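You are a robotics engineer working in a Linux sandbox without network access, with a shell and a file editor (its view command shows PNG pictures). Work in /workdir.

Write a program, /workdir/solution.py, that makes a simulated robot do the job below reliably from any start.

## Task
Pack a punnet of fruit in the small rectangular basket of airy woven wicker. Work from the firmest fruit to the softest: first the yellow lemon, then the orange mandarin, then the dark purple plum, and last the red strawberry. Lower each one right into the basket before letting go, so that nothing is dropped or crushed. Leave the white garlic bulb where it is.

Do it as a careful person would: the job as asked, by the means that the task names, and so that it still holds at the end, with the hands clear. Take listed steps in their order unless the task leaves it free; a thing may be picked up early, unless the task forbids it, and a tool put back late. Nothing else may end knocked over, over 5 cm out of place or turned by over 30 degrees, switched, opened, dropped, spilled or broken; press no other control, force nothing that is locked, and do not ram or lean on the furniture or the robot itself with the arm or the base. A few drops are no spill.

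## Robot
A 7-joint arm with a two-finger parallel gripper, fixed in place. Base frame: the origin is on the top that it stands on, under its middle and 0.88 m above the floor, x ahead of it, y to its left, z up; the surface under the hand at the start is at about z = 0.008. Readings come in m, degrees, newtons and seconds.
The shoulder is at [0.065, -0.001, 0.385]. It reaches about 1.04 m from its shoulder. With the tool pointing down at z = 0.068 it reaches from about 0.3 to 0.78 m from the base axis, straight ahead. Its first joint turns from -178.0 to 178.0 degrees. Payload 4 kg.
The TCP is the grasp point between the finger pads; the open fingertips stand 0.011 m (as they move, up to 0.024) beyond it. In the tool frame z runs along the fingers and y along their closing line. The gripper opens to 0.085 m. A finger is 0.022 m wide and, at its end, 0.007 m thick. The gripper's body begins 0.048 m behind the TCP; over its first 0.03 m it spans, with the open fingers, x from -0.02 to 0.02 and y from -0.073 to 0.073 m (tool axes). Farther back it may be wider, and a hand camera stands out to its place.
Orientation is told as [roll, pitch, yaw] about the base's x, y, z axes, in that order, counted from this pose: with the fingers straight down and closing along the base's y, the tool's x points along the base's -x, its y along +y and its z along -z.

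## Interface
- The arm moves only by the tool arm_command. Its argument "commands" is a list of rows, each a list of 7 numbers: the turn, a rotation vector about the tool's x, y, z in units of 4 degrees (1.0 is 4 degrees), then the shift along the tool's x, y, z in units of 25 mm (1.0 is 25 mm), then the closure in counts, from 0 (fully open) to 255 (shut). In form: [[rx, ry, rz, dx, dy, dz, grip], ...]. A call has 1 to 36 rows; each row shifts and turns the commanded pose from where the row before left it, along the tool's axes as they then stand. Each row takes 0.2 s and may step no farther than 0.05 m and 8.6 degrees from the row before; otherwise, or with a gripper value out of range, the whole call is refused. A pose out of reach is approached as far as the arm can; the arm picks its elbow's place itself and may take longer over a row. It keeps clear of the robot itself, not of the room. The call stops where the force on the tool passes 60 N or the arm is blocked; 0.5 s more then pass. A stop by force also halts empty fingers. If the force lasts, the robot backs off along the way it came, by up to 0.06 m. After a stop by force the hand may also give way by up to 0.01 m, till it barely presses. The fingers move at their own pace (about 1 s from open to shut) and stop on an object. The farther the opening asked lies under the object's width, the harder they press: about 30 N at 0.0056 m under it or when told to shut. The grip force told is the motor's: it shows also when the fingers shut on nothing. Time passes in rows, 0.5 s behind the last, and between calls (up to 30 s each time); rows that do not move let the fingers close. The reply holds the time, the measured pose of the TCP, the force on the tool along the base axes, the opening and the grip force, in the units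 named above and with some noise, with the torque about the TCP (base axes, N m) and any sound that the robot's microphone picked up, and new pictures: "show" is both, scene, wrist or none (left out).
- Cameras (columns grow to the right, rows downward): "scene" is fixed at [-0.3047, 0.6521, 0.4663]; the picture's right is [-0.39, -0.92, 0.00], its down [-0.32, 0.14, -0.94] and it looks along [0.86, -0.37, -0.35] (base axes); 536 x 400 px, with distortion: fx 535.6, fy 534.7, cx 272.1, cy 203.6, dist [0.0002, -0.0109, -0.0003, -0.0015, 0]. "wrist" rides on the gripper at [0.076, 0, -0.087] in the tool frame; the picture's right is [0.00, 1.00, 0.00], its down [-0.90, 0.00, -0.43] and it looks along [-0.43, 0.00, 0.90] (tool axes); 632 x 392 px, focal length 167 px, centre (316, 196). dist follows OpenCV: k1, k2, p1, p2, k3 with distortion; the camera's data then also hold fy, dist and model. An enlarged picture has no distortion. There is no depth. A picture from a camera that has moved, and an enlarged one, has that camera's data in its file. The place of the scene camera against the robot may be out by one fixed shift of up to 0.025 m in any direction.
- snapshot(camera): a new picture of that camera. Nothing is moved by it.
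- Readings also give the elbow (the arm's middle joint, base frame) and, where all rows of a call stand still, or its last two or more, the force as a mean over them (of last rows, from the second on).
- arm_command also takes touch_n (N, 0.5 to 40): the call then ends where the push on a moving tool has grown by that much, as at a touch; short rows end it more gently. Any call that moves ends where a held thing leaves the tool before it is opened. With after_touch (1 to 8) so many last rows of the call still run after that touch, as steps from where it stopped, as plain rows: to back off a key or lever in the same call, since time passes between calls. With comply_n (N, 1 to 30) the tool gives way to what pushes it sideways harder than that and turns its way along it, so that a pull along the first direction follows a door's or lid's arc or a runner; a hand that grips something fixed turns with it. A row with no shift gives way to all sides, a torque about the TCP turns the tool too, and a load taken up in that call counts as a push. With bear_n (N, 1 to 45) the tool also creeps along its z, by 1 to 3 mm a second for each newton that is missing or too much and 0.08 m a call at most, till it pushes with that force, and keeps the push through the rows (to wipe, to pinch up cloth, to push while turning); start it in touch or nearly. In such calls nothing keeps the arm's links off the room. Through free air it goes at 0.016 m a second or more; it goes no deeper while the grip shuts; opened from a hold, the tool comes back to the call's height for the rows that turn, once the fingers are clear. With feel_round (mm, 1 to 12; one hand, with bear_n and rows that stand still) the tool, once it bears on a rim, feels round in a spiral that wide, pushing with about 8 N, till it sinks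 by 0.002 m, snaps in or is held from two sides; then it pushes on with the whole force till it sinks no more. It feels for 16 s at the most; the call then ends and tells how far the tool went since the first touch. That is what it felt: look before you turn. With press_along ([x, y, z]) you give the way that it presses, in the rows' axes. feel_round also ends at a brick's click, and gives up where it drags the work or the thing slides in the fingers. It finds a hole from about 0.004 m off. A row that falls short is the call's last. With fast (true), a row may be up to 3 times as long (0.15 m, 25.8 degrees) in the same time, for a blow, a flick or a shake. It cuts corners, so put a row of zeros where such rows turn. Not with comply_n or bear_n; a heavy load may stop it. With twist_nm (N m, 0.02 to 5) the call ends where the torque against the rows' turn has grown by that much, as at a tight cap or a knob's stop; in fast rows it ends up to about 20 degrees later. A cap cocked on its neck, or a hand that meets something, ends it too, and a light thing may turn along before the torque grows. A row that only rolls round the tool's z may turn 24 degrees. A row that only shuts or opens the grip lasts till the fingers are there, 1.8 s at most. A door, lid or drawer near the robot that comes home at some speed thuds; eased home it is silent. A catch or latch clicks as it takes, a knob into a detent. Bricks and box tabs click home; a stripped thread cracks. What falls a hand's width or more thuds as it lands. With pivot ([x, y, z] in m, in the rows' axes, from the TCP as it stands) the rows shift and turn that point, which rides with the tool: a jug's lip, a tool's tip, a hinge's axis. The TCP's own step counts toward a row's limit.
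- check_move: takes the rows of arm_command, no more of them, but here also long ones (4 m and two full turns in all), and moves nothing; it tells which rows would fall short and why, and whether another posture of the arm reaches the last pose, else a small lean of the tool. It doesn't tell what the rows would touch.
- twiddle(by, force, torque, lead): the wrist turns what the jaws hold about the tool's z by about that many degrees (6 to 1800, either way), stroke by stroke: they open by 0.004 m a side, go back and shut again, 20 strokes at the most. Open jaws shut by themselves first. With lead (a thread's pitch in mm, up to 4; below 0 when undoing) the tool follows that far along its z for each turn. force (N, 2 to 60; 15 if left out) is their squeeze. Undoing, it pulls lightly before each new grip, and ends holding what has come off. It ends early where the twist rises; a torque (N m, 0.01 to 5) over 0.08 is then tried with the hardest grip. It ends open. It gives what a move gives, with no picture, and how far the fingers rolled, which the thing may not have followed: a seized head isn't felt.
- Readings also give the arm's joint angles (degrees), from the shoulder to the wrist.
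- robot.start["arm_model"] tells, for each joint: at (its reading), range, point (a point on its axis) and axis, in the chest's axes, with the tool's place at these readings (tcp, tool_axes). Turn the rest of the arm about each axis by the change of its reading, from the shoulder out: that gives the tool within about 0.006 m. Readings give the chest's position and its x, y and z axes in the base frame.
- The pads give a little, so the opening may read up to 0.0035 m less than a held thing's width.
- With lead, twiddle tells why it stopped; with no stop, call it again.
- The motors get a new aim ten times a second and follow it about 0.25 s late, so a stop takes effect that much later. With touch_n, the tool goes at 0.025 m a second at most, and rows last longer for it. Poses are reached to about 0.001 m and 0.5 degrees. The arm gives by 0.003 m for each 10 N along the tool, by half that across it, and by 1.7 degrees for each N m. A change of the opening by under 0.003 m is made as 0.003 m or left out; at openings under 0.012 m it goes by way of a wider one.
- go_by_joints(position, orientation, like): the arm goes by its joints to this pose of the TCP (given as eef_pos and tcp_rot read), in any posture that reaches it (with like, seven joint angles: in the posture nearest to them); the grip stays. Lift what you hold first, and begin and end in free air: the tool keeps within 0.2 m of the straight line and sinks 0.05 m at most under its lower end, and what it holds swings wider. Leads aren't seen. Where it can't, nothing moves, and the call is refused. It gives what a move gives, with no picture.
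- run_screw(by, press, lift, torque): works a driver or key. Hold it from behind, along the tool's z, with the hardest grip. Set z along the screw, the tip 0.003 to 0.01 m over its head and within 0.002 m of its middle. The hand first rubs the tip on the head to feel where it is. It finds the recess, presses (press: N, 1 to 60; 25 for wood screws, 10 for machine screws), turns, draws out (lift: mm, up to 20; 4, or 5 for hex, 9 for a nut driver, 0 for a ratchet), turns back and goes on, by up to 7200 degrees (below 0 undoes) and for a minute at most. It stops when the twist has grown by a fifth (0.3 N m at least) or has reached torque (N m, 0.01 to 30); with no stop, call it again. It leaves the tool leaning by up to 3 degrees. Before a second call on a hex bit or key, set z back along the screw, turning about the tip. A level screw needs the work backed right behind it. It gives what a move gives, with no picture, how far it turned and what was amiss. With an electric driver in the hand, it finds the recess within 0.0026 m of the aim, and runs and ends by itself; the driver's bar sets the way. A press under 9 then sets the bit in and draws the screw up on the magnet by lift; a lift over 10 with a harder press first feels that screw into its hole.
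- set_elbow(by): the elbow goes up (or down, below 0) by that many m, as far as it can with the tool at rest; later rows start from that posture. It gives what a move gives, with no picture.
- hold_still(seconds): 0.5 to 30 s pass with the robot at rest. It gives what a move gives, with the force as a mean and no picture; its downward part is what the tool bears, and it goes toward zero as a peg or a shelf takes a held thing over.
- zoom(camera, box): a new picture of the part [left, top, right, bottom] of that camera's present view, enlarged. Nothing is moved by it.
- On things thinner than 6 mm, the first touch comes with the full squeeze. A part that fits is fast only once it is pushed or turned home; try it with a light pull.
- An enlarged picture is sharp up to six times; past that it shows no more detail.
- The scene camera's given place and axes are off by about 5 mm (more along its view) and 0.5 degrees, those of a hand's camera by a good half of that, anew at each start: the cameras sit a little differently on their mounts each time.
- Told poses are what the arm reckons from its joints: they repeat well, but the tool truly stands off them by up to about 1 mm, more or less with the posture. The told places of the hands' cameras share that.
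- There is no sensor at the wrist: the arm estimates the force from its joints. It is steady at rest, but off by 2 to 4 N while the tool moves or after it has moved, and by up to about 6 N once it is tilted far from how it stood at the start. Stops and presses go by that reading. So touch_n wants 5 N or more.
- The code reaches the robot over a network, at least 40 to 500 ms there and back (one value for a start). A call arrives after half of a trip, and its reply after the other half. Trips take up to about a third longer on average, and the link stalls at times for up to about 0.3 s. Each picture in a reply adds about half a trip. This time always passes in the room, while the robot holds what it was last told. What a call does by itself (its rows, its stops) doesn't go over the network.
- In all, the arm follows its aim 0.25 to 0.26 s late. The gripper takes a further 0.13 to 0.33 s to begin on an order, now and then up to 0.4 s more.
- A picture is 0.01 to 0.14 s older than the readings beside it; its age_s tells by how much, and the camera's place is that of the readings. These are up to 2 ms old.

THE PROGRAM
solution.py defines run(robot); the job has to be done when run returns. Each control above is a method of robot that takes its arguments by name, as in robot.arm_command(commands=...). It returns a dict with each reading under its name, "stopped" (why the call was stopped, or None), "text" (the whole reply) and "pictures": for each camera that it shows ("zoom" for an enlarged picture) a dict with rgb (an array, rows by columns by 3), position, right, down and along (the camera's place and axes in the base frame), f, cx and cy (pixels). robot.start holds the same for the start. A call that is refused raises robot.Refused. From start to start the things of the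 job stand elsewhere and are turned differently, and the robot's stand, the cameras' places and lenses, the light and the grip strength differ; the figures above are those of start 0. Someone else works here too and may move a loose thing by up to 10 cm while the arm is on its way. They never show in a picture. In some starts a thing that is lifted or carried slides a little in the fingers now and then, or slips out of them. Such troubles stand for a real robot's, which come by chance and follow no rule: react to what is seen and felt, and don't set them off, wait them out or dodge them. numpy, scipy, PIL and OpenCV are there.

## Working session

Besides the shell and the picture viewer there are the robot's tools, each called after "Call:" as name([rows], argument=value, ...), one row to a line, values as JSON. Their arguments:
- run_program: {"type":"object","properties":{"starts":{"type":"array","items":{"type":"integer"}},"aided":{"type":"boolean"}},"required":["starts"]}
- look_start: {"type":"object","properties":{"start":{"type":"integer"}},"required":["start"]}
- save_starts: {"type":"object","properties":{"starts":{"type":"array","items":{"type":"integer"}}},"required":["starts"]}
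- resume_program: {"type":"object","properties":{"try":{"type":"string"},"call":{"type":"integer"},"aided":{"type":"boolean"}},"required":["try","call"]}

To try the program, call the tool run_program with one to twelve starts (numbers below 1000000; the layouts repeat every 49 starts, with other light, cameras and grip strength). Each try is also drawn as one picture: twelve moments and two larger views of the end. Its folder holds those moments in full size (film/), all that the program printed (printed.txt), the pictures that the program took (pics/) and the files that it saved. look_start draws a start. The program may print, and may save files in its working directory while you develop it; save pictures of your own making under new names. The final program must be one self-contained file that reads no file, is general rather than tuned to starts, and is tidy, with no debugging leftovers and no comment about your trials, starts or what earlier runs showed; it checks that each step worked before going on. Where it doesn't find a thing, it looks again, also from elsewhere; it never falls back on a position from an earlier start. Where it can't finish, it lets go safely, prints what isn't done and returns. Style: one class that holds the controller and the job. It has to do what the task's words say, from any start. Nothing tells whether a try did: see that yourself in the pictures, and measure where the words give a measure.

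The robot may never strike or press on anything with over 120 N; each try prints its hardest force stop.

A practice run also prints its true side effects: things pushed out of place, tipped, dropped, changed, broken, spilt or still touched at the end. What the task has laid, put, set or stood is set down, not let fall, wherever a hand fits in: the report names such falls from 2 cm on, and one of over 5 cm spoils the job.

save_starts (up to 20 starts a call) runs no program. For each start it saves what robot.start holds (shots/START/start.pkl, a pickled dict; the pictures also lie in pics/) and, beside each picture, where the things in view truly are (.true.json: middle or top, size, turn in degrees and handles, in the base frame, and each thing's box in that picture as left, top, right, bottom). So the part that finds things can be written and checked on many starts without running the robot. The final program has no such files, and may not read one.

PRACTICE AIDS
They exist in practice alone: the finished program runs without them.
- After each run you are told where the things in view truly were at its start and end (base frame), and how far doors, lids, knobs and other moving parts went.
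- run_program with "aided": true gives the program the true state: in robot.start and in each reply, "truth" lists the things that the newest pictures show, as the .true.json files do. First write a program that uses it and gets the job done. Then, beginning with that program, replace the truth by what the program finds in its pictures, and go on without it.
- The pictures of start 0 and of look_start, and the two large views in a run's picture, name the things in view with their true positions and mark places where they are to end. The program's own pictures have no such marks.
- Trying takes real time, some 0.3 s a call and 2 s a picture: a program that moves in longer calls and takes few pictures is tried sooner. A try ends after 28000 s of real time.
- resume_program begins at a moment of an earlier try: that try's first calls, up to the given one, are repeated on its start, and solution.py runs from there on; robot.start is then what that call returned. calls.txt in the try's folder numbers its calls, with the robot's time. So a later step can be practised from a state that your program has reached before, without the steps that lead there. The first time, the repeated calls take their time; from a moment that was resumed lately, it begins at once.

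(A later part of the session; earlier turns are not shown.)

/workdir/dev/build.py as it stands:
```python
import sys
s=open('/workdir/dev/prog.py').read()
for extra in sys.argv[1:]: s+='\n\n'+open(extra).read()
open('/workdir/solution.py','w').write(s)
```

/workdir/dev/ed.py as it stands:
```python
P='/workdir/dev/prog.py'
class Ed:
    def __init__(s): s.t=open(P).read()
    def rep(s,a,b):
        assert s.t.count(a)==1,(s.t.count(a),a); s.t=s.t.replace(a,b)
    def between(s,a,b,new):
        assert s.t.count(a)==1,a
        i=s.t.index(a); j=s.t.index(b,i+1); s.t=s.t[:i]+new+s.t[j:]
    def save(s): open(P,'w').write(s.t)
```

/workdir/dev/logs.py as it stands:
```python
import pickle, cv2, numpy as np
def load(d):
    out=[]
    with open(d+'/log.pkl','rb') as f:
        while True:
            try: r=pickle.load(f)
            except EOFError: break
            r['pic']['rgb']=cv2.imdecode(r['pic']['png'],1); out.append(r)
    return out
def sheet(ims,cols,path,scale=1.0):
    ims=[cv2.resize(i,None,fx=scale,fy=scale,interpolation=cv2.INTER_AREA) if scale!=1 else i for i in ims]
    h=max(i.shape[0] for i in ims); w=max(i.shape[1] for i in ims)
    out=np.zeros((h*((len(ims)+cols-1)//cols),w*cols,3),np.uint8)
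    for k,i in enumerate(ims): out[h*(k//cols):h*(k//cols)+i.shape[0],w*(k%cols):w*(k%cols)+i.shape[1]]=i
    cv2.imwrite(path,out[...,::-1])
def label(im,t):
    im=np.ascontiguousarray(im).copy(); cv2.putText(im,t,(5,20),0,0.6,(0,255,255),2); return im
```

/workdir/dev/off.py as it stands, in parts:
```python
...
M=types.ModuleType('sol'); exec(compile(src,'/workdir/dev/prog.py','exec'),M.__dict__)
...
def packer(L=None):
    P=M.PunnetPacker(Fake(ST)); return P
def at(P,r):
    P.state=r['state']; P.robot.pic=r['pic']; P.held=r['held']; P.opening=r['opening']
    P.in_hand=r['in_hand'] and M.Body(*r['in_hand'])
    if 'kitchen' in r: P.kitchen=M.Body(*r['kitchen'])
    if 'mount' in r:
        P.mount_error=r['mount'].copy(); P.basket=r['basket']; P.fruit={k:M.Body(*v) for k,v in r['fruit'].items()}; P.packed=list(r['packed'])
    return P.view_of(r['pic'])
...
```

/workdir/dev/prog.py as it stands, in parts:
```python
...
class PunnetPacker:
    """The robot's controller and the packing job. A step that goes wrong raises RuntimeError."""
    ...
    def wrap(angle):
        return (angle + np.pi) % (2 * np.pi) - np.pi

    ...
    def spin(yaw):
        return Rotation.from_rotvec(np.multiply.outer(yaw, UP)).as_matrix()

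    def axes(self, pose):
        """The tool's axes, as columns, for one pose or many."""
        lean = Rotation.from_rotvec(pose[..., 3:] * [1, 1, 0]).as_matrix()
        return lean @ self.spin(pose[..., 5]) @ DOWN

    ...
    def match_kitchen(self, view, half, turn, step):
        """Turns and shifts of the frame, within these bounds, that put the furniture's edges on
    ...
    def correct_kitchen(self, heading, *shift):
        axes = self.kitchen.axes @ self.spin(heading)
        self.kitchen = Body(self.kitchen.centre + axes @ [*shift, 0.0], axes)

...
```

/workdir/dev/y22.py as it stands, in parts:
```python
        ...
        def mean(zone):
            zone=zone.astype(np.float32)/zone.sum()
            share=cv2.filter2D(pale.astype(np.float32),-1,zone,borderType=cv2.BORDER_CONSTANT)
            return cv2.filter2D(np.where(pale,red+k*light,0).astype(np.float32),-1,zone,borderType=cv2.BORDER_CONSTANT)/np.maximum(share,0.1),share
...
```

View /workdir/pics/refine2.png

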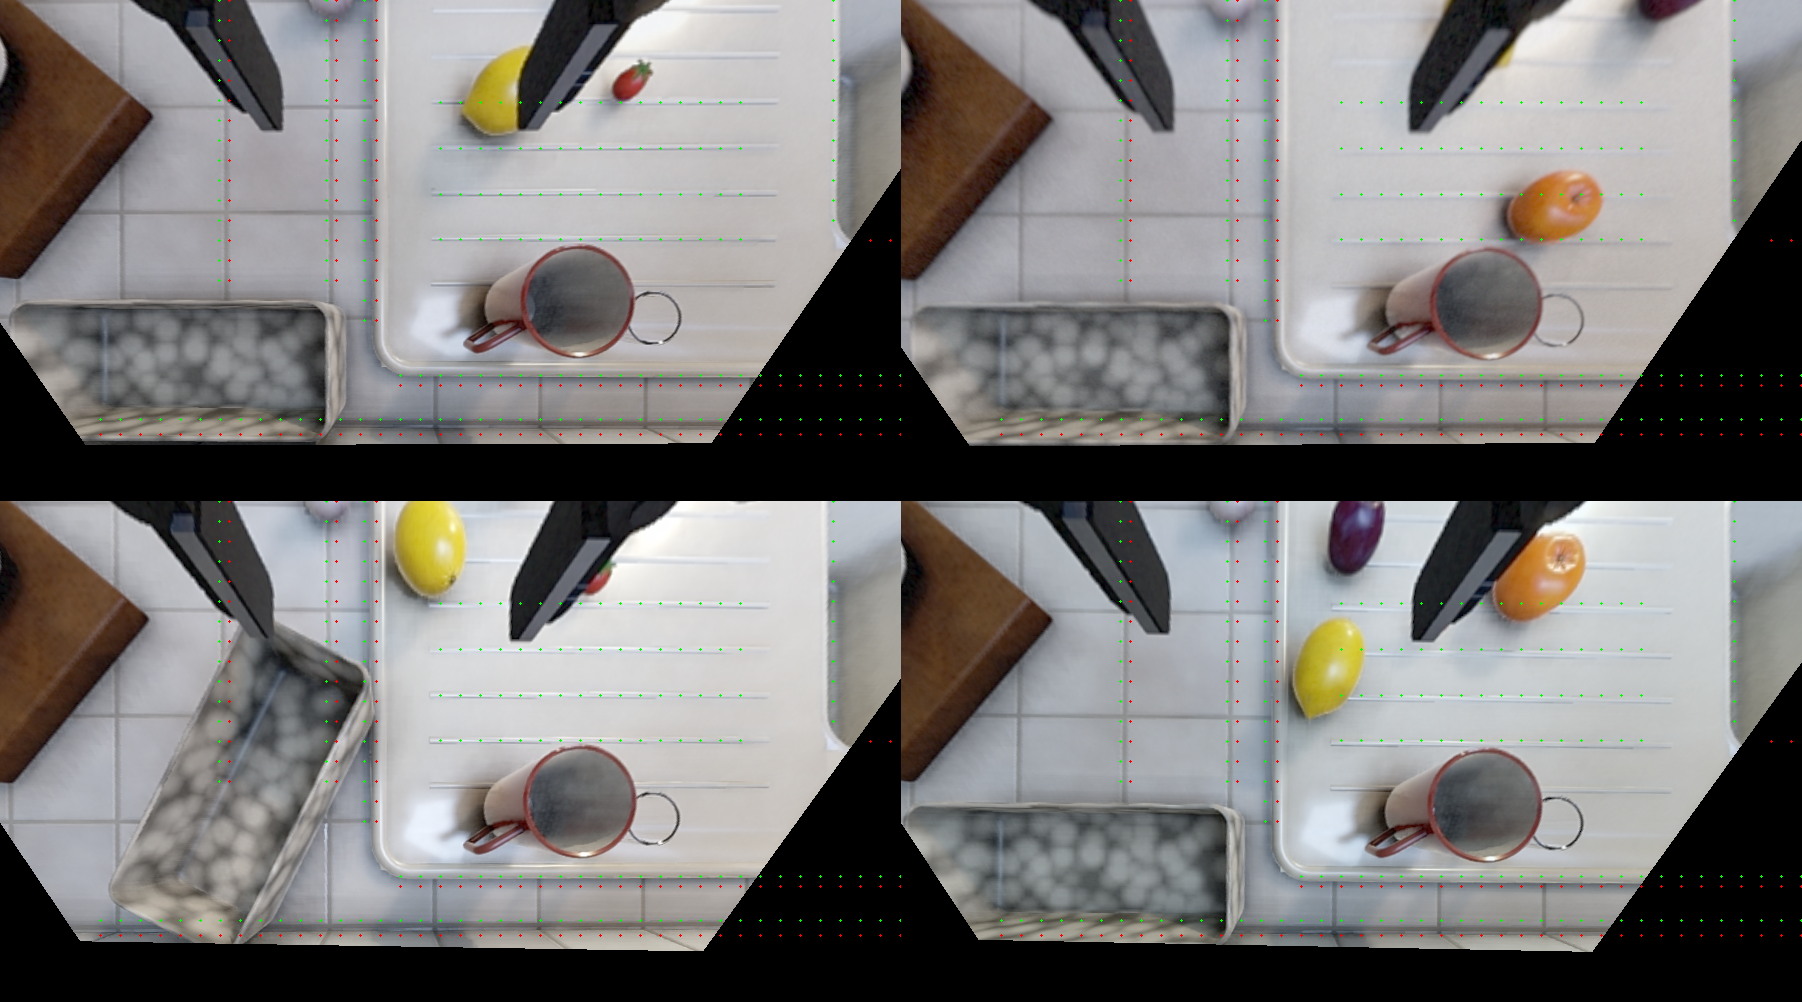

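```bash
cd /workdir/dev; cat z3.py; python3 z6.py; cat > z9.py <<'EOF'
from off import *
from multiprocessing import Pool
cv2.setNumThreads(1)
def err(k,th):
    h=np.arctan2(k.axes[1,0],k.axes[0,0]); R=M.PunnetPacker.spin(th)
    return [np.degrees(M.PunnetPacker.wrap(h-th))]+[1000*x for p in ([0.724,0.1,0],[0.724,0.6,0]) for x in ((k.centre+k.axes@p)@R-p)[:2]]
E0=list(M.KITCHEN_EDGES)
T=[(0,0.509,0.02,0.25,-1),(0,0.518,0.02,0.25,1)]
T2=[(0,0.406,0.06,0.25,-1),(0,0.415,0.06,0.25,1)]
W=[(0,0.719,0.26,1.0,-1),(0,0.734,0.26,1.0,1)]
V={'base':E0,'tile':E0+T,'tile2':E0+T+T2,'wall':W+E0[2:],'both':W+E0[2:]+T+T2}
def job(d):
    n=int(d.split('start')[1]); th=-np.pi/4 if n%49==26 else 0
    L=load(d); out=[]
    for k,E in V.items():
        M.KITCHEN_EDGES=E; P=packer()
        r=[q for q in L if q['tag']=='refine_kitchen'][0]; r['kitchen']=(np.array([0.005,-0.004,0]),P.spin(th+0.01))
        b=P.match_kitchen(at(P,r),0.025,0.03,0.001)[0]; P.correct_kitchen(*b[1:])
        out.append([100*b[0],*err(P.kitchen,th)])
    return out
with Pool(2) as p: R=np.array(p.map(job,sorted(glob.glob('/workdir/runs/038_*'))))
for i,k in enumerate(V): print(k,R[:,i].mean(0),R[:,i].std(0),R[:,i,2])
EOF
python3 z9.py
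```

```text
from off import *
from multiprocessing import Pool
cv2.setNumThreads(1)
def job(d):
    n=int(d.split('/')[-1]); s=pickle.load(open(d+'/start.pkl','rb')); P=M.PunnetPacker(Fake(s)); P.robot.pic=s['pictures']['wrist']; th=-np.pi/4 if n%49==26 else 0
    best,*others=P.match_kitchen(P.photograph(),0.2,np.pi,0.005); rival=next(o for o in others if abs(P.wrap(o[1]-best[1]))>0.2)
    return [n,100*best[0],100*rival[0],10*best[0]/rival[0],np.degrees(best[1]-th),*1000*best[2:],np.degrees(P.wrap(rival[1]-th))]
with Pool(2) as p: R=np.array(p.map(job,sorted(glob.glob('/workdir/shots/*'),key=lambda s:int(s.split('/')[-1]))))
print(R[np.argsort(R[:,3])[:8]]); print(R.min(0)); print(R.max(0))
x edges over 0.31 0.37 [(0.548, 0.43), (0.577, -0.59), (0.592, 0.7), (0.658, -0.98), (0.667, 0.4), (0.675, -1.0), (0.685, 1.0), (0.699, -0.91), (0.721, -1.0), (0.732, 0.6)]
x edges over 0.35 0.66 [(0.495, -0.5), (0.503, 0.42), (0.54, -0.75), (0.563, -0.53), (0.572, -0.53), (0.585, -0.66), (0.609, -0.44), (0.646, 0.65), (0.674, -0.94), (0.686, 0.91), (0.7, -0.69), (0.718, -0.84), (0.732, 0.77)]
x edges over 0.56 0.7 [(0.45, -0.38), (0.495, -0.52), (0.539, -0.53), (0.548, 0.49), (0.584, -0.57), (0.593, 0.37), (0.622, 0.37), (0.633, -0.43), (0.646, 0.44), (0.657, -0.53), (0.672, -0.59), (0.686, 0.52), (0.714, -0.36)]
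x edges over -0.04 0.08 [(0.365, -0.38), (0.392, -0.38), (0.465, 0.35), (0.494, 0.4), (0.51, -0.57), (0.519, 0.99), (0.611, -0.6), (0.622, 0.83), (0.647, 0.46), (0.663, -0.36), (0.696, -0.63), (0.714, -0.6)]
x edges over 0.05 0.26 [(0.509, -0.46), (0.518, 0.57), (0.626, 0.62), (0.7, -0.5), (0.714, -0.66)]
y edges over 0.46 0.64 [(0.001, 0.39), (0.016, -0.63), (0.024, 0.89), (0.122, -0.42), (0.228, -0.46), (0.265, -0.96), (0.274, 1.0), (0.287, -0.65), (0.295, 0.71), (0.369, -0.51), (0.537, 0.37), (0.736, -0.4)]
base [32.4 -0.   1.7  0.4  1.7  0.4] [3.6 0.6 5.2 3.5 2.3 3.5] [ 7.4 -8.2 -0.5  3.7  2.2  5.9  7.6 -6.9  6.4 -2.1 -0.2  5.6]
tile [32.7 -0.   1.7  0.2  2.1  0.2] [4.1 0.3 1.8 3.  2.3 3. ] [ 3.3 -2.1  0.5  2.   2.2  4.3  3.5  2.2  2.3 -0.5 -0.2  3.2]
tile2 [32.2 -0.2  0.8 -0.4  2.1 -0.4] [4.3 0.4 1.8 3.4 2.5 3.5] [ 1.6 -3.1  0.5  2.   2.2  4.3  1.1  2.2 -0.1 -0.5 -0.2 -0.9]
wall [32.5  0.3  4.2  1.9  1.6  1.8] [4.6 0.5 3.8 2.8 2.4 2.8] [ 7.4 -1.4  2.6  3.7  5.6  5.9  5.2  6.3  4.  -2.1 12.5  0.8]
both [32.6 -0.1  1.3 -0.   1.9 -0. ] [5.5 0.4 1.4 3.3 2.6 3.3] [ 1.6 -1.4  2.6  2.   2.2  3.3  1.1  2.2  1.6 -0.5  1.5 -0.9]
```

```bash
cd /workdir; cp dev/prog.py dev/prog_v8.py; python3 - <<'EOF'
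import sys; sys.path.insert(0,'dev')
from ed import Ed
e=Ed()
e.rep("""    (0, 0.719, 0.00, 1.00, -1), (0, 0.734, 0.00, 1.00, 1),   # the foot of the wall
""","""    (0, 0.719, 0.26, 1.00, -1), (0, 0.734, 0.26, 1.00, 1),   # the foot of the wall
""")
e.rep("""    (1, 0.119, 0.12, 0.60, -1), (1, 0.129, 0.12, 0.60, 1),   # two joints between its tiles
    (1, 0.226, 0.12, 0.60, -1), (1, 0.236, 0.12, 0.60, 1),
""","""    (1, 0.119, 0.12, 0.60, -1), (1, 0.129, 0.12, 0.60, 1),   # joints between its tiles
    (1, 0.226, 0.12, 0.60, -1), (1, 0.236, 0.12, 0.60, 1),
    (0, 0.406, 0.06, 0.25, -1), (0, 0.415, 0.06, 0.25, 1),
    (0, 0.509, 0.02, 0.25, -1), (0, 0.518, 0.02, 0.25, 1),
""")
e.rep("        if score > 0.1:\n            self.correct_kitchen","        if score > 0.15:\n            self.correct_kitchen")
e.save()
EOF
cd dev; time python3 z3.py; python3 z7.py
```

```text
[[  5.   23.3  14.5  16.1   2.6  45.  -15.  -90.4]
 [152.   21.1  13.1  16.2   2.6  45.   -5.  -89.6]
 [ 31.   29.3  17.7  16.6   0.    0.   -5.   89.6]
 [  3.   30.   17.5  17.2   0.   -5.   -5.  -89.6]
 [ 98.   27.7  15.4  18.   -0.9 -10.    0.  -89.6]
 [ 10.   27.6  15.1  18.3  -0.9 -10.    5.  -89.6]
 [  6.   27.6  14.3  19.4   0.   -5.    5.  -89.6]
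 [397.   26.8  13.8  19.4   0.    0.    0.  -89.6]]
[   0.    21.1    8.9   16.1   -0.9  -15.   -15.  -124.9]
[397.   56.5  17.7  49.7   2.6  45.   10.   90.4]
[[ 10.   38.   15.5  -0.9  -3.4  -0.8   4.1  -0.9  30.4   0.2   1.9   0.2   0.4   0.2   2.3]
 [124.   40.   12.6  -0.6  -8.8   2.   -3.2   2.   41.4  -0.1  -1.7   0.5  -0.5   0.5   2.2]
 [ 14.   28.9  11.1  -0.9  -8.5  -0.7  -1.   -0.8  31.4  -0.    2.1   1.1   2.1   1.1   2.4]
 [152.   28.6  13.4  -0.9  -8.5  -5.6  -1.   -5.7  28.4   0.7   2.    3.1  -4.    3.1   2.1]
 [164.   30.   15.4  -0.9  -8.4 -10.3  -0.9 -10.3  29.9  -0.2   2.5   2.4   4.    2.4   2.2]
 [ 21.   32.6  10.9  -0.9  -8.5  -0.8  -1.   -0.9  25.9  -0.2  -2.6   0.9  -1.1   0.9   2.1]
 [ 22.   33.8  15.7  -0.9  -3.5  -5.8   4.   -5.9  40.   -0.5   1.9  -3.5   6.4  -3.5   2.3]
 [ 25.   33.   11.4  -0.9 -13.5 -10.7  -6.  -10.7  38.2  -0.2   1.4  -1.    2.9  -1.    2.1]
 [ 26.   46.   13.3  -0.6  -8.8  -3.1  -3.1  -3.1  40.8  -0.1   1.3  -1.6   2.5  -1.6   2. ]
 [ 29.   28.5  14.3  -0.9  -8.5  -5.7  -1.   -5.8  27.8  -0.2   0.4   1.9   1.9   1.9   2.2]
 [348.   35.   16.1  -0.9 -13.1  -5.2  -5.5  -5.3  28.5  -0.2   1.8  -5.6   3.3  -5.6   2. ]
 [  7.   37.5  15.2  -0.9  -8.4  -0.8  -0.9  -0.9  29.1  -0.5  -0.1  -5.5   4.5  -5.6   2.2]]
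[78.5 34.3 13.7 -0.8 -8.5 -4.  -1.3 -4.  32.6 -0.1  0.9 -0.6  1.9 -0.6  2.2]
[98.3  5.1  1.8  0.1  2.8  3.8  3.   3.8  5.5  0.3  1.5  2.8  2.7  2.8  0.1]
real	1m55.683s
user	3m30.316s
sys	0m1.477s
```

```bash
cd /workdir; sed -i 's/(0, 0.719, 0.26, 1.00, -1), (0, 0.734, 0.26, 1.00, 1)/(0, 0.719, 0.00, 1.00, -1), (0, 0.734, 0.00, 1.00, 1)/' dev/prog.py; cd dev; time python3 z3.py; python3 z7.py | tail -3
```

```text
[[ 31.   28.3  17.6  16.    0.    0.   -5.   89.6]
 [  5.   23.1  14.   16.5   1.7  15.  -10.  -90.4]
 [152.   21.9  12.6  17.3   3.4  20.  -10.  -89.6]
 [ 98.   27.2  14.9  18.3   0.    0.   -5.  -89.6]
 [262.   32.9  17.9  18.4   0.   -5.   -5.  -89.6]
 [  3.   31.2  16.8  18.6   0.   -5.   -5.  -89.6]
 [ 10.   27.2  14.6  18.7   0.    0.    5.  -89.6]
 [  6.   26.6  13.9  19.2   0.   -5.    5.  -89.6]]
[   0.    21.9    9.3   16.    -0.9  -15.   -10.  -124.9]
[397.   54.4  17.9  49.6   3.4  20.   10.   90.6]
 [  7.   36.2  14.7  -0.9  -8.4  -0.8  -0.9  -0.9  28.5  -0.5  -0.1  -5.5   4.5  -5.6   2.1]]
[78.5 33.2 13.7 -0.8 -8.5 -4.  -1.3 -4.  32.3 -0.2  0.1 -0.7  1.7 -0.8  2. ]
[98.3  4.9  1.8  0.1  2.8  3.8  3.   3.8  4.3  0.4  2.1  3.   2.7  3.   0.1]
real	2m13.584s
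user	3m36.334s
sys	0m30.139s
```

```bash
cd /workdir; grep -n "0.719\|0.406\|0.509\|score > 0.15" dev/prog.py; cp dev/prog.py dev/prog_v9.py; python3 dev/build.py dev/probe.py; wc -l solution.py; awk 'length>100' dev/prog.py | wc -l
```

```text
48:    (0, 0.719, 0.00, 1.00, -1), (0, 0.734, 0.00, 1.00, 1),   # the foot of the wall
52:    (0, 0.406, 0.06, 0.25, -1), (0, 0.415, 0.06, 0.25, 1),
53:    (0, 0.509, 0.02, 0.25, -1), (0, 0.518, 0.02, 0.25, 1),
802:        if score > 0.15:
1439 solution.py
0
```

Call:
run_program(starts=[75,222,124,74,71,152,5,31])

```text
start 75: the program ran to its end; ended at 256 s after 140 calls; force stops 0; side effects: none; picture: runs/039_start75/film.png
truly, at the start (base frame, m): lemon middle [0.578, -0.018, 0.036], turned 56.0 degrees; condiment basket middle [0.553, -0.383, 0.035], turned -135.0 degrees; mandarin middle [0.541, 0.168, 0.031], turned -169.0 degrees; plum middle [0.4, 0.056, 0.035], turned -90.0 degrees; strawberry middle [0.646, 0.083, 0.021], turned 89.0 degrees; garlic middle [0.375, -0.049, 0.023], turned -135.0 degrees
truly, at the end (base frame, m): lemon middle [0.511, -0.437, 0.032], turned -41.0 degrees; condiment basket middle [0.553, -0.383, 0.035], turned -135.0 degrees; mandarin middle [0.589, -0.329, 0.027], turned 152.0 degrees; plum middle [0.575, -0.397, 0.031], turned 123.0 degrees; strawberry middle [0.534, -0.372, 0.017], turned -22.0 degrees; red mug middle [0.717, -0.158, 0.058], turned -105.0 degrees; small glass middle [0.792, -0.085, 0.036], turned -135.0 degrees; garlic middle [0.375, -0.049, 0.023], turned -135.0 degrees
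truly, parts that move: corner drawer slides from 0 (shut) to 288 (open) mm: 0 at the start, 0 to 0 on the way, 0 at the end
strawberry: the strawberry is not where it was
All four fruits were set down in the basket.

start 222: the program ran to its end; ended at 236 s after 132 calls; force stops 0; side effects: none; picture: runs/039_start222/film.png
truly, at the start (base frame, m): lemon middle [0.578, -0.018, 0.036], turned 56.0 degrees; condiment basket middle [0.553, -0.383, 0.035], turned -135.0 degrees; mandarin middle [0.541, 0.168, 0.031], turned -169.0 degrees; plum middle [0.4, 0.056, 0.035], turned -90.0 degrees; strawberry middle [0.646, 0.083, 0.021], turned 89.0 degrees; garlic middle [0.375, -0.049, 0.023], turned -135.0 degrees
truly, at the end (base frame, m): lemon middle [0.508, -0.438, 0.032], turned -39.0 degrees; condiment basket middle [0.553, -0.383, 0.035], turned -135.0 degrees; mandarin middle [0.589, -0.329, 0.027], turned 152.0 degrees; plum middle [0.572, -0.397, 0.031], turned 130.0 degrees; strawberry middle [0.533, -0.373, 0.017], turned 38.0 degrees; red mug middle [0.717, -0.158, 0.058], turned -105.0 degrees; garlic middle [0.375, -0.049, 0.023], turned -135.0 degrees; small glass middle [0.792, -0.085, 0.036], turned -135.0 degrees
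All four fruits were set down in the basket.

start 124: the program ran to its end; ended at 228 s after 127 calls; force stops 0; side effects: none; picture: runs/039_start124/film.png
truly, at the start (base frame, m): lemon middle [0.578, -0.018, 0.036], turned 56.0 degrees; condiment basket middle [0.553, -0.383, 0.035], turned -135.0 degrees; mandarin middle [0.541, 0.168, 0.031], turned -169.0 degrees; plum middle [0.4, 0.056, 0.035], turned -90.0 degrees; strawberry middle [0.646, 0.083, 0.021], turned 89.0 degrees; red mug middle [0.717, -0.158, 0.058], turned -105.0 degrees; garlic middle [0.375, -0.049, 0.023], turned -135.0 degrees
truly, at the end (base frame, m): lemon middle [0.511, -0.436, 0.032], turned -45.0 degrees; condiment basket middle [0.553, -0.383, 0.035], turned -135.0 degrees; mandarin middle [0.59, -0.328, 0.027], turned 151.0 degrees; plum middle [0.571, -0.396, 0.031], turned 135.0 degrees; strawberry middle [0.533, -0.372, 0.017], turned 39.0 degrees; red mug middle [0.717, -0.158, 0.058], turned -105.0 degrees; garlic middle [0.375, -0.049, 0.023], turned -135.0 degrees; small glass middle [0.792, -0.085, 0.036], turned -135.0 degrees
truly, parts that move: corner drawer slides from 0 (shut) to 288 (open) mm: 0 at the start, 0 to 0 on the way, 0 at the end
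All four fruits were set down in the basket.

start 74: the program ran to its end; ended at 211 s after 133 calls; force stops 0; side effects: none; picture: runs/039_start74/film.png
truly, at the start (base frame, m): lemon middle [0.355, 0.46, 0.036], turned -131.0 degrees; condiment basket middle [0.662, 0.12, 0.035], turned -90.0 degrees; mandarin middle [0.517, 0.529, 0.031], turned 84.0 degrees; plum middle [0.31, 0.645, 0.035], turned -165.0 degrees; strawberry middle [0.242, 0.498, 0.021], turned 66.0 degrees; garlic middle [0.3, 0.23, 0.023], turned -90.0 degrees; toaster middle [0.379, -0.163, 0.125], turned -40.0 degrees; red mug middle [0.619, 0.395, 0.058], turned -60.0 degrees
truly, at the end (base frame, m): lemon middle [0.669, 0.055, 0.032], turned 8.0 degrees; condiment basket middle [0.662, 0.12, 0.035], turned -90.0 degrees; mandarin middle [0.648, 0.189, 0.027], turned 24.0 degrees; plum middle [0.684, 0.128, 0.031], turned -178.0 degrees; strawberry middle [0.639, 0.121, 0.017], turned 15.0 degrees; red mug middle [0.619, 0.395, 0.058], turned -60.0 degrees; small glass middle [0.62, 0.5, 0.036], turned -90.0 degrees; garlic middle [0.3, 0.23, 0.023], turned -90.0 degrees
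All four fruits were set down in the basket.

start 71: the program ran to its end; ended at 224 s after 127 calls; force stops 0; side effects: none; picture: runs/039_start71/film.png
truly, at the start (base frame, m): lemon middle [0.485, 0.322, 0.036], turned 158.0 degrees; condiment basket middle [0.662, 0.12, 0.035], turned -90.0 degrees; mandarin middle [0.396, 0.515, 0.031], turned 136.0 degrees; plum middle [0.359, 0.346, 0.035], turned -35.0 degrees; strawberry middle [0.425, 0.428, 0.021], turned 98.0 degrees; red mug middle [0.619, 0.395, 0.058], turned -60.0 degrees; garlic middle [0.3, 0.23, 0.023], turned -90.0 degrees; small glass middle [0.62, 0.5, 0.036], turned -90.0 degrees
truly, at the end (base frame, m): lemon middle [0.666, 0.052, 0.032], turned 0.0 degrees; condiment basket middle [0.662, 0.12, 0.035], turned -90.0 degrees; mandarin middle [0.65, 0.185, 0.027], turned 84.0 degrees; plum middle [0.685, 0.125, 0.031], turned 165.0 degrees; strawberry middle [0.641, 0.115, 0.017], turned 58.0 degrees; red mug middle [0.619, 0.395, 0.058], turned -60.0 degrees; garlic middle [0.3, 0.23, 0.023], turned -90.0 degrees; small glass middle [0.62, 0.5, 0.036], turned -90.0 degrees
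All four fruits were set down in the basket.

start 152: the program ran to its end; ended at 236 s after 127 calls; force stops 0; side effects: none; picture: runs/039_start152/film.png
truly, at the start (base frame, m): lemon middle [0.314, 0.611, 0.036], turned -127.0 degrees; condiment basket middle [0.484, 0.196, 0.035], turned 3.0 degrees; mandarin middle [0.381, 0.388, 0.031], turned -167.0 degrees; plum middle [0.481, 0.415, 0.035], turned 126.0 degrees; strawberry middle [0.535, 0.664, 0.021], turned 61.0 degrees; toaster middle [0.379, -0.163, 0.125], turned -40.0 degrees; garlic middle [0.3, 0.23, 0.023], turned -90.0 degrees; toaster board middle [0.365, -0.18, 0.015], turned -130.0 degrees
truly, at the end (base frame, m): lemon middle [0.547, 0.203, 0.032], turned 99.0 degrees; condiment basket middle [0.484, 0.196, 0.035], turned 3.0 degrees; mandarin middle [0.414, 0.204, 0.027], turned 171.0 degrees; plum middle [0.48, 0.177, 0.031], turned 134.0 degrees; strawberry middle [0.482, 0.227, 0.017], turned -79.0 degrees; red mug middle [0.619, 0.395, 0.058], turned -60.0 degrees; garlic middle [0.3, 0.23, 0.023], turned -90.0 degrees; small glass middle [0.62, 0.5, 0.036], turned -90.0 degrees
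All four fruits were set down in the basket.

start 5: the program ran to its end; ended at 201 s after 127 calls; force stops 0; side effects: none; picture: runs/039_start5/film.png
truly, at the start (base frame, m): lemon middle [0.314, 0.611, 0.036], turned -127.0 degrees; condiment basket middle [0.484, 0.196, 0.035], turned 3.0 degrees; mandarin middle [0.381, 0.388, 0.031], turned -167.0 degrees; plum middle [0.481, 0.415, 0.035], turned 126.0 degrees; strawberry middle [0.535, 0.664, 0.021], turned 61.0 degrees; toaster lever middle [0.359, -0.187, 0.157], slid to -0.0 (shut 0.0, open 0.076); toaster middle [0.379, -0.163, 0.125], turned -40.0 degrees; garlic middle [0.3, 0.23, 0.023], turned -90.0 degrees; toaster board middle [0.365, -0.18, 0.015], turned -130.0 degrees
truly, at the end (base frame, m): lemon middle [0.55, 0.204, 0.032], turned 100.0 degrees; condiment basket middle [0.484, 0.196, 0.035], turned 3.0 degrees; mandarin middle [0.417, 0.205, 0.027], turned 172.0 degrees; plum middle [0.482, 0.178, 0.031], turned 128.0 degrees; strawberry middle [0.484, 0.227, 0.017], turned -80.0 degrees; red mug middle [0.619, 0.395, 0.058], turned -60.0 degrees; garlic middle [0.3, 0.23, 0.023], turned -90.0 degrees; small glass middle [0.62, 0.5, 0.036], turned -90.0 degrees
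truly, parts that move: toaster lever slides from 0 (shut) to 76 (open) mm: -0 at the start, -0 to -0 on the way, -0 at the end
All four fruits were set down in the basket.

start 31: the program ran to its end; ended at 187 s after 129 calls; force stops 0; side effects: none; picture: runs/039_start31/film.png
truly, at the start (base frame, m): lemon middle [0.36, 0.321, 0.036], turned 160.0 degrees; condiment basket middle [0.594, 0.154, 0.035], turned 167.0 degrees; mandarin middle [0.575, 0.619, 0.031], turned 128.0 degrees; plum middle [0.254, 0.645, 0.035], turned -121.0 degrees; strawberry middle [0.465, 0.512, 0.021], turned 126.0 degrees; garlic middle [0.3, 0.23, 0.023], turned -90.0 degrees
truly, at the end (base frame, m): lemon middle [0.664, 0.141, 0.032], turned 82.0 degrees; condiment basket middle [0.594, 0.154, 0.035], turned 167.0 degrees; mandarin middle [0.526, 0.152, 0.027], turned 145.0 degrees; plum middle [0.599, 0.175, 0.031], turned -137.0 degrees; strawberry middle [0.594, 0.13, 0.017], turned 146.0 degrees; red mug middle [0.619, 0.395, 0.058], turned -60.0 degrees; small glass middle [0.62, 0.5, 0.036], turned -90.0 degrees; garlic middle [0.3, 0.23, 0.023], turned -90.0 degrees
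truly, parts that move: toaster lever slides from 0 (shut) to 76 (open) mm: -0 at the start, -0 to -0 on the way, -0 at the end; tap lever turns from 0 (shut) to 28 (open) degrees: -0 at the start, -0 to -0 on the way, -0 at the end; tap spout turns from -10 (shut) to 70 (open) degrees: 0 at the start, 0 to 0 on the way, 0 at the end
strawberry: the strawberry has moved
All four fruits were set down in the basket.
```

```bash
cd /workdir; for d in runs/039_*; do echo == $d; grep "## kitchen" $d/trace.txt | tail -1; grep "## room" $d/trace.txt | awk '{printf "%s:%s ", $3,$4}'; echo; grep "## squeeze" $d/trace.txt | awk '{printf "%s:%s ", $3,$6}'; echo; done
```

```text
== runs/039_start124
   ## kitchen 0.39 -45.3 [-1.2  7.1] [[-5.4, 0.3], [-2.8, 0.3]]
lemon:5.1 mandarin:7.7 plum:3.3 plum:4.5 strawberry:6.7 
lemon:11.8 mandarin:9.3 plum:11.7 strawberry:10.5 
== runs/039_start152
   ## kitchen 0.31 0.34 [ 0.8 -1.3] [[0.2, 3.0], [-2.8, 3.0]]
lemon:6.5 mandarin:8.0 plum:5.8 plum:6.7 strawberry:5.9 
lemon:11.6 mandarin:11.2 plum:6.6 strawberry:9.7 
== runs/039_start222
   ## kitchen 0.38 -44.61 [ 0.2 -5.6] [[3.4, 1.1], [0.1, 1.1]]
lemon:6.1 mandarin:7.8 plum:5.4 plum:6.1 strawberry:7.5 
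lemon:13.8 mandarin:11.2 plum:12.7 strawberry:10.3 
== runs/039_start31
   ## kitchen 0.33 0.17 [ 2.2 -1.8] [[1.9, 0.3], [0.4, 0.3]]
lemon:6.3 mandarin:8.5 plum:6.1 plum:7.2 strawberry:8.2 
lemon:11.2 mandarin:10.9 plum:13.2 strawberry:10.3 
== runs/039_start5
   ## kitchen 0.31 0.17 [ 2.5 -4.1] [[2.2, -2.0], [0.7, -2.0]]
lemon:6.6 mandarin:8.1 plum:6.6 plum:7.6 strawberry:6.1 
lemon:15.0 mandarin:16.7 plum:5.8 strawberry:10.1 
== runs/039_start71
   ## kitchen 0.38 -0.52 [-3.9  3. ] [[-3.0, -3.5], [1.5, -3.5]]
lemon:5.5 mandarin:8.0 plum:3.9 plum:5.0 strawberry:6.4 
lemon:10.8 mandarin:13.3 plum:13.6 strawberry:11.0 
== runs/039_start74
   ## kitchen 0.4 -0.0 [ 3.2 -1.9] [[3.2, -1.9], [3.2, -1.9]]
lemon:6.3 mandarin:8.3 plum:4.3 plum:5.1 strawberry:6.7 
lemon:9.0 mandarin:7.5 plum:7.9 strawberry:9.4 
== runs/039_start75
   ## kitchen 0.37 -44.96 [ 1.5 -2.8] [[3.0, -0.4], [2.6, -0.4]]
lemon:6.2 mandarin:8.0 plum:4.7 plum:5.3 strawberry:7.4 
lemon:12.1 mandarin:10.7 plum:12.0 strawberry:11.8 
```

View /workdir/runs/039_start75/film.png

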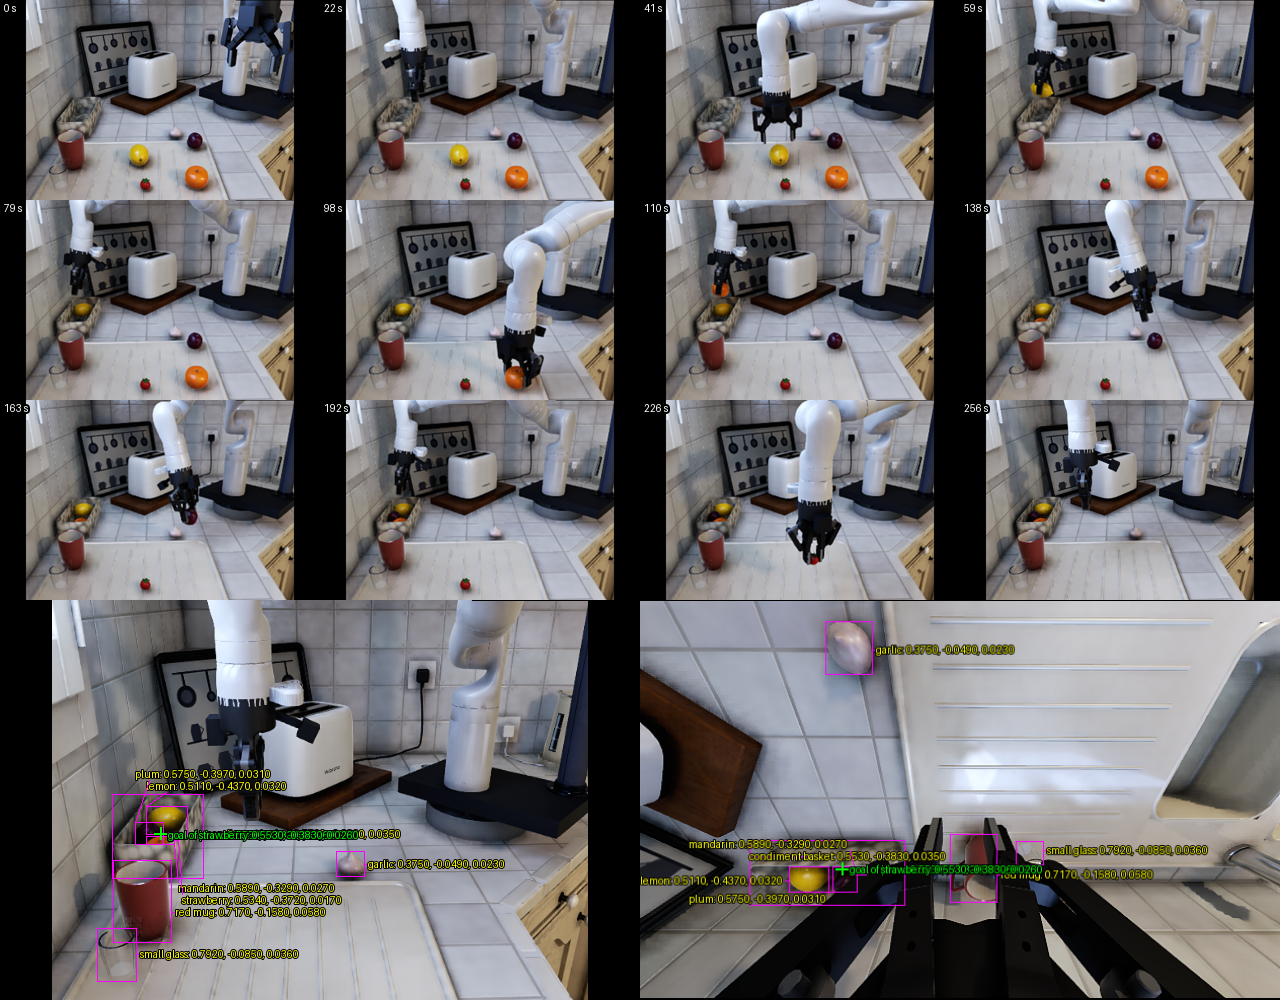

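```bash
cd /workdir; python3 dev/build.py; python3 - <<'EOF'
import ast,re
src=open('/workdir/solution.py').read(); t=ast.parse(src)
names=[n.name for n in ast.walk(t) if isinstance(n,ast.FunctionDef)]
for n in t.body:
    if isinstance(n,ast.Assign):
        names+= [x.id for tg in n.targets for x in ast.walk(tg) if isinstance(x,ast.Name)]
    if isinstance(n,(ast.Import,ast.ImportFrom)): names+=[a.asname or a.name for a in n.names]
names+=list({n.attr for n in ast.walk(t) if isinstance(n,ast.Attribute) and isinstance(n.value,ast.Name) and n.value.id=='self'})
print('used once only:',[n for n in set(names) if len(re.findall(r'\b'+n+r'\b',src))<2])
for f in ast.walk(t):
    if isinstance(f,ast.FunctionDef):
        st={x.id for x in ast.walk(f) if isinstance(x,ast.Name) and isinstance(x.ctx,ast.Store)}|{a.arg for a in f.args.args}
        ld={x.id for x in ast.walk(f) if isinstance(x,ast.Name) and isinstance(x.ctx,ast.Load)}
        u=st-ld-{'_','self'}
        if u: print(f.name,u)
print('classes',[n.name for n in t.body if isinstance(n,ast.ClassDef)])
print(re.findall(r'open\(|truth|pickle|imwrite|imread',src))
EOF
cmp solution.py dev/prog.py && echo same; md5sum solution.py
```

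```text
used once only: ['__init__']
classes ['PunnetPacker']
[]
same
ad0892a12df8675ffff37c017a486a7b  solution.py
```

Call:
run_program(starts=[33,34,35,36,37,38])

```text
start 33: the program ran to its end; ended at 278 s after 206 calls; force stops 0; side effects: none; picture: runs/040_start33/film.png
truly, at the start (base frame, m): lemon middle [0.453, 0.392, 0.036], turned -38.0 degrees; condiment basket middle [0.662, 0.12, 0.035], turned -90.0 degrees; mandarin middle [0.262, 0.628, 0.031], turned 115.0 degrees; plum middle [0.278, 0.462, 0.035], turned 64.0 degrees; strawberry middle [0.356, 0.529, 0.021], turned -122.0 degrees; toaster middle [0.379, -0.163, 0.125], turned -40.0 degrees; garlic middle [0.3, 0.23, 0.023], turned -90.0 degrees; toaster board middle [0.365, -0.18, 0.015], turned -130.0 degrees; large serving tray middle [0.534, -0.334, 0.175], turned -135.0 degrees
truly, at the end (base frame, m): lemon middle [0.663, 0.05, 0.033], turned -178.0 degrees; condiment basket middle [0.662, 0.12, 0.035], turned -90.0 degrees; mandarin middle [0.649, 0.187, 0.027], turned 34.0 degrees; plum middle [0.278, 0.462, 0.035], turned 65.0 degrees; strawberry middle [0.356, 0.529, 0.021], turned -122.0 degrees; garlic middle [0.3, 0.23, 0.023], turned -90.0 degrees; red mug middle [0.619, 0.395, 0.058], turned -60.0 degrees; small glass middle [0.62, 0.5, 0.036], turned -90.0 degrees
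plum: a pose was out of reach
plum: a pose was out of reach
plum: a pose was out of reach
plum: a pose was out of reach
plum: a pose was out of reach
plum: a pose was out of reach
plum: a pose was out of reach
plum: a pose was out of reach
plum: a pose was out of reach
plum: a pose was out of reach
plum: a pose was out of reach
plum: a pose was out of reach
Stopped: the plum could not be packed
The hand is not clear: the arm was stopped: stopped in row 7: the arm was blocked (upper arm on something outside); the commanded pose is now the measured one
Not done: the plum is not packed.
Not done: the strawberry is not packed.

start 34: the program ran to its end; ended at 188 s after 124 calls; force stops 0; side effects: none; picture: runs/040_start34/film.png
truly, at the start (base frame, m): lemon middle [0.562, 0.618, 0.036], turned 54.0 degrees; condiment basket middle [0.594, 0.176, 0.035], turned -160.0 degrees; mandarin middle [0.498, 0.428, 0.031], turned -26.0 degrees; plum middle [0.269, 0.474, 0.035], turned -53.0 degrees; strawberry middle [0.253, 0.673, 0.021], turned 23.0 degrees; toaster middle [0.379, -0.163, 0.125], turned -40.0 degrees; garlic middle [0.3, 0.23, 0.023], turned -90.0 degrees; toaster board middle [0.365, -0.18, 0.015], turned -130.0 degrees; large serving tray middle [0.534, -0.334, 0.175], turned -135.0 degrees
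truly, at the end (base frame, m): lemon middle [0.66, 0.203, 0.033], turned -61.0 degrees; condiment basket middle [0.594, 0.176, 0.035], turned -160.0 degrees; mandarin middle [0.523, 0.164, 0.027], turned -47.0 degrees; plum middle [0.598, 0.153, 0.031], turned -71.0 degrees; strawberry middle [0.587, 0.202, 0.017], turned -47.0 degrees; red mug middle [0.619, 0.395, 0.058], turned -60.0 degrees; garlic middle [0.3, 0.23, 0.023], turned -90.0 degrees; small glass middle [0.62, 0.5, 0.036], turned -90.0 degrees
truly, parts that move: tap lever turns from 0 (shut) to 28 (open) degrees: -0 at the start, -0 to -0 on the way, -0 at the end; tap spout turns from -10 (shut) to 70 (open) degrees: 0 at the start, 0 to 0 on the way, 0 at the end
All four fruits were set down in the basket.

start 35: the program ran to its end; ended at 208 s after 130 calls; force stops 0; side effects: none; picture: runs/040_start35/film.png
truly, at the start (base frame, m): lemon middle [0.283, 0.473, 0.036], turned 9.0 degrees; condiment basket middle [0.662, 0.12, 0.035], turned -90.0 degrees; mandarin middle [0.523, 0.646, 0.031], turned -16.0 degrees; plum middle [0.261, 0.338, 0.035], turned -147.0 degrees; strawberry middle [0.396, 0.595, 0.021], turned -105.0 degrees; garlic middle [0.3, 0.23, 0.023], turned -90.0 degrees
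truly, at the end (base frame, m): lemon middle [0.665, 0.051, 0.033], turned -177.0 degrees; condiment basket middle [0.662, 0.12, 0.035], turned -90.0 degrees; mandarin middle [0.644, 0.184, 0.027], turned -82.0 degrees; plum middle [0.684, 0.124, 0.031], turned -59.0 degrees; strawberry middle [0.639, 0.115, 0.017], turned -178.0 degrees; red mug middle [0.619, 0.395, 0.058], turned -60.0 degrees; garlic middle [0.3, 0.23, 0.023], turned -90.0 degrees; small glass middle [0.62, 0.5, 0.036], turned -90.0 degrees
truly, parts that move: tap spout turns from -10 (shut) to 70 (open) degrees: 0 at the start, 0 to 0 on the way, 0 at the end; corner drawer slides from 0 (shut) to 288 (open) mm: 0 at the start, 0 to 0 on the way, 0 at the end
All four fruits were set down in the basket.

start 36: the program ran to its end; ended at 194 s after 126 calls; force stops 0; side effects: none; picture: runs/040_start36/film.png
truly, at the start (base frame, m): lemon middle [0.5, 0.442, 0.036], turned 63.0 degrees; condiment basket middle [0.598, 0.163, 0.035], turned 170.0 degrees; mandarin middle [0.499, 0.635, 0.031], turned -46.0 degrees; plum middle [0.339, 0.449, 0.035], turned -91.0 degrees; strawberry middle [0.25, 0.583, 0.021], turned -149.0 degrees; garlic middle [0.3, 0.23, 0.023], turned -90.0 degrees
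truly, at the end (base frame, m): lemon middle [0.676, 0.155, 0.033], turned -114.0 degrees; condiment basket middle [0.598, 0.163, 0.035], turned 170.0 degrees; mandarin middle [0.531, 0.162, 0.027], turned 155.0 degrees; plum middle [0.598, 0.184, 0.031], turned -125.0 degrees; strawberry middle [0.601, 0.137, 0.017], turned 160.0 degrees; red mug middle [0.619, 0.395, 0.058], turned -60.0 degrees; garlic middle [0.3, 0.23, 0.023], turned -90.0 degrees; small glass middle [0.62, 0.5, 0.036], turned -90.0 degrees
All four fruits were set down in the basket.

start 37: the program ran to its end; ended at 182 s after 124 calls; force stops 0; side effects: none; picture: runs/040_start37/film.png
truly, at the start (base frame, m): lemon middle [0.422, 0.331, 0.036], turned -143.0 degrees; condiment basket middle [0.586, 0.153, 0.035], turned 5.0 degrees; mandarin middle [0.511, 0.631, 0.031], turned -69.0 degrees; plum middle [0.481, 0.478, 0.035], turned -66.0 degrees; strawberry middle [0.311, 0.505, 0.021], turned -177.0 degrees; toaster lever middle [0.359, -0.187, 0.157], slid to -0.0 (shut 0.0, open 0.076); toaster middle [0.379, -0.163, 0.125], turned -40.0 degrees; garlic middle [0.3, 0.23, 0.023], turned -90.0 degrees; toaster board middle [0.365, -0.18, 0.015], turned -130.0 degrees
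truly, at the end (base frame, m): lemon middle [0.654, 0.165, 0.032], turned 102.0 degrees; condiment basket middle [0.586, 0.153, 0.035], turned 5.0 degrees; mandarin middle [0.518, 0.164, 0.027], turned 159.0 degrees; plum middle [0.583, 0.135, 0.031], turned -83.0 degrees; strawberry middle [0.588, 0.182, 0.017], turned 142.0 degrees; red mug middle [0.619, 0.395, 0.058], turned -60.0 degrees; small glass middle [0.62, 0.5, 0.036], turned -90.0 degrees; garlic middle [0.3, 0.23, 0.023], turned -90.0 degrees
truly, parts that move: toaster lever slides from 0 (shut) to 76 (open) mm: -0 at the start, -0 to -0 on the way, -0 at the end
All four fruits were set down in the basket.

start 38: the program ran to its end; ended at 189 s after 122 calls; force stops 0; side effects: none; picture: runs/040_start38/film.png
truly, at the start (base frame, m): lemon middle [0.433, 0.334, 0.036], turned -162.0 degrees; condiment basket middle [0.562, 0.152, 0.035], turned 10.0 degrees; mandarin middle [0.528, 0.625, 0.031], turned -143.0 degrees; plum middle [0.258, 0.516, 0.035], turned 163.0 degrees; strawberry middle [0.309, 0.636, 0.021], turned 106.0 degrees; garlic middle [0.3, 0.23, 0.023], turned -90.0 degrees
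truly, at the end (base frame, m): lemon middle [0.628, 0.169, 0.032], turned 107.0 degrees; condiment basket middle [0.562, 0.152, 0.035], turned 10.0 degrees; mandarin middle [0.494, 0.159, 0.027], turned 90.0 degrees; plum middle [0.562, 0.133, 0.031], turned 135.0 degrees; strawberry middle [0.561, 0.179, 0.017], turned 35.0 degrees; red mug middle [0.619, 0.395, 0.058], turned -60.0 degrees; small glass middle [0.62, 0.5, 0.036], turned -90.0 degrees; garlic middle [0.3, 0.23, 0.023], turned -90.0 degrees
All four fruits were set down in the basket.
```

```bash
cd /workdir; ls runs/040_start33 runs/040_start33/film; wc -l runs/040_start33/calls.txt; sed -n 66,110p runs/040_start33/calls.txt | cut -c1-260; tail -8 runs/040_start33/calls.txt | cut -c1-260
```

```text
runs/040_start33:
calls.txt
film
film.png
pics
printed.txt
solution.py

runs/040_start33/film:
00_0s.png
01_22s.png
02_42s.png
03_61s.png
04_84s.png
05_106s.png
06_122s.png
07_145s.png
08_171s.png
09_201s.png
10_236s.png
11_278s.png
206 runs/040_start33/calls.txt
66 109.8 s arm_command
67 111.2 s arm_command
68 112.4 s arm_command
69 113.8 s arm_command
70 114.0 s zoom
71 122.2 s arm_command
72 123.0 s arm_command
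73 123.1 s snapshot
74 123.8 s zoom
75 126.5 s arm_command
76 126.6 s zoom
77 128.4 s arm_command
78 129.5 s arm_command
79 129.6 s zoom
80 132.9 s arm_command
81 133.0 s zoom
82 135.5 s arm_command
83 136.6 s hold_still
84 137.7 s hold_still
85 137.8 s zoom
86 140.0 s arm_command
87 144.6 s set_elbow
88 146.6 s arm_command
89 147.7 s hold_still
90 148.7 s arm_command
91 149.8 s hold_still
92 150.8 s arm_command
93 151.9 s hold_still
94 152.8 s arm_command
95 154.0 s hold_still
96 154.8 s arm_command
97 155.9 s arm_command
98 157.0 s hold_still
99 158.0 s arm_command
100 159.1 s hold_still
101 160.1 s arm_command
102 161.2 s hold_still
103 162.2 s arm_command
104 163.3 s hold_still
105 164.1 s arm_command
106 165.3 s arm_command
107 166.4 s hold_still
108 167.4 s arm_command
109 168.5 s hold_still
110 169.5 s arm_command
199 264.5 s arm_command
200 265.4 s arm_command
201 270.4 s arm_command
202 271.6 s arm_command
203 273.0 s arm_command
204 274.2 s arm_command
205 276.2 s arm_command
206 277.9 s arm_command
```

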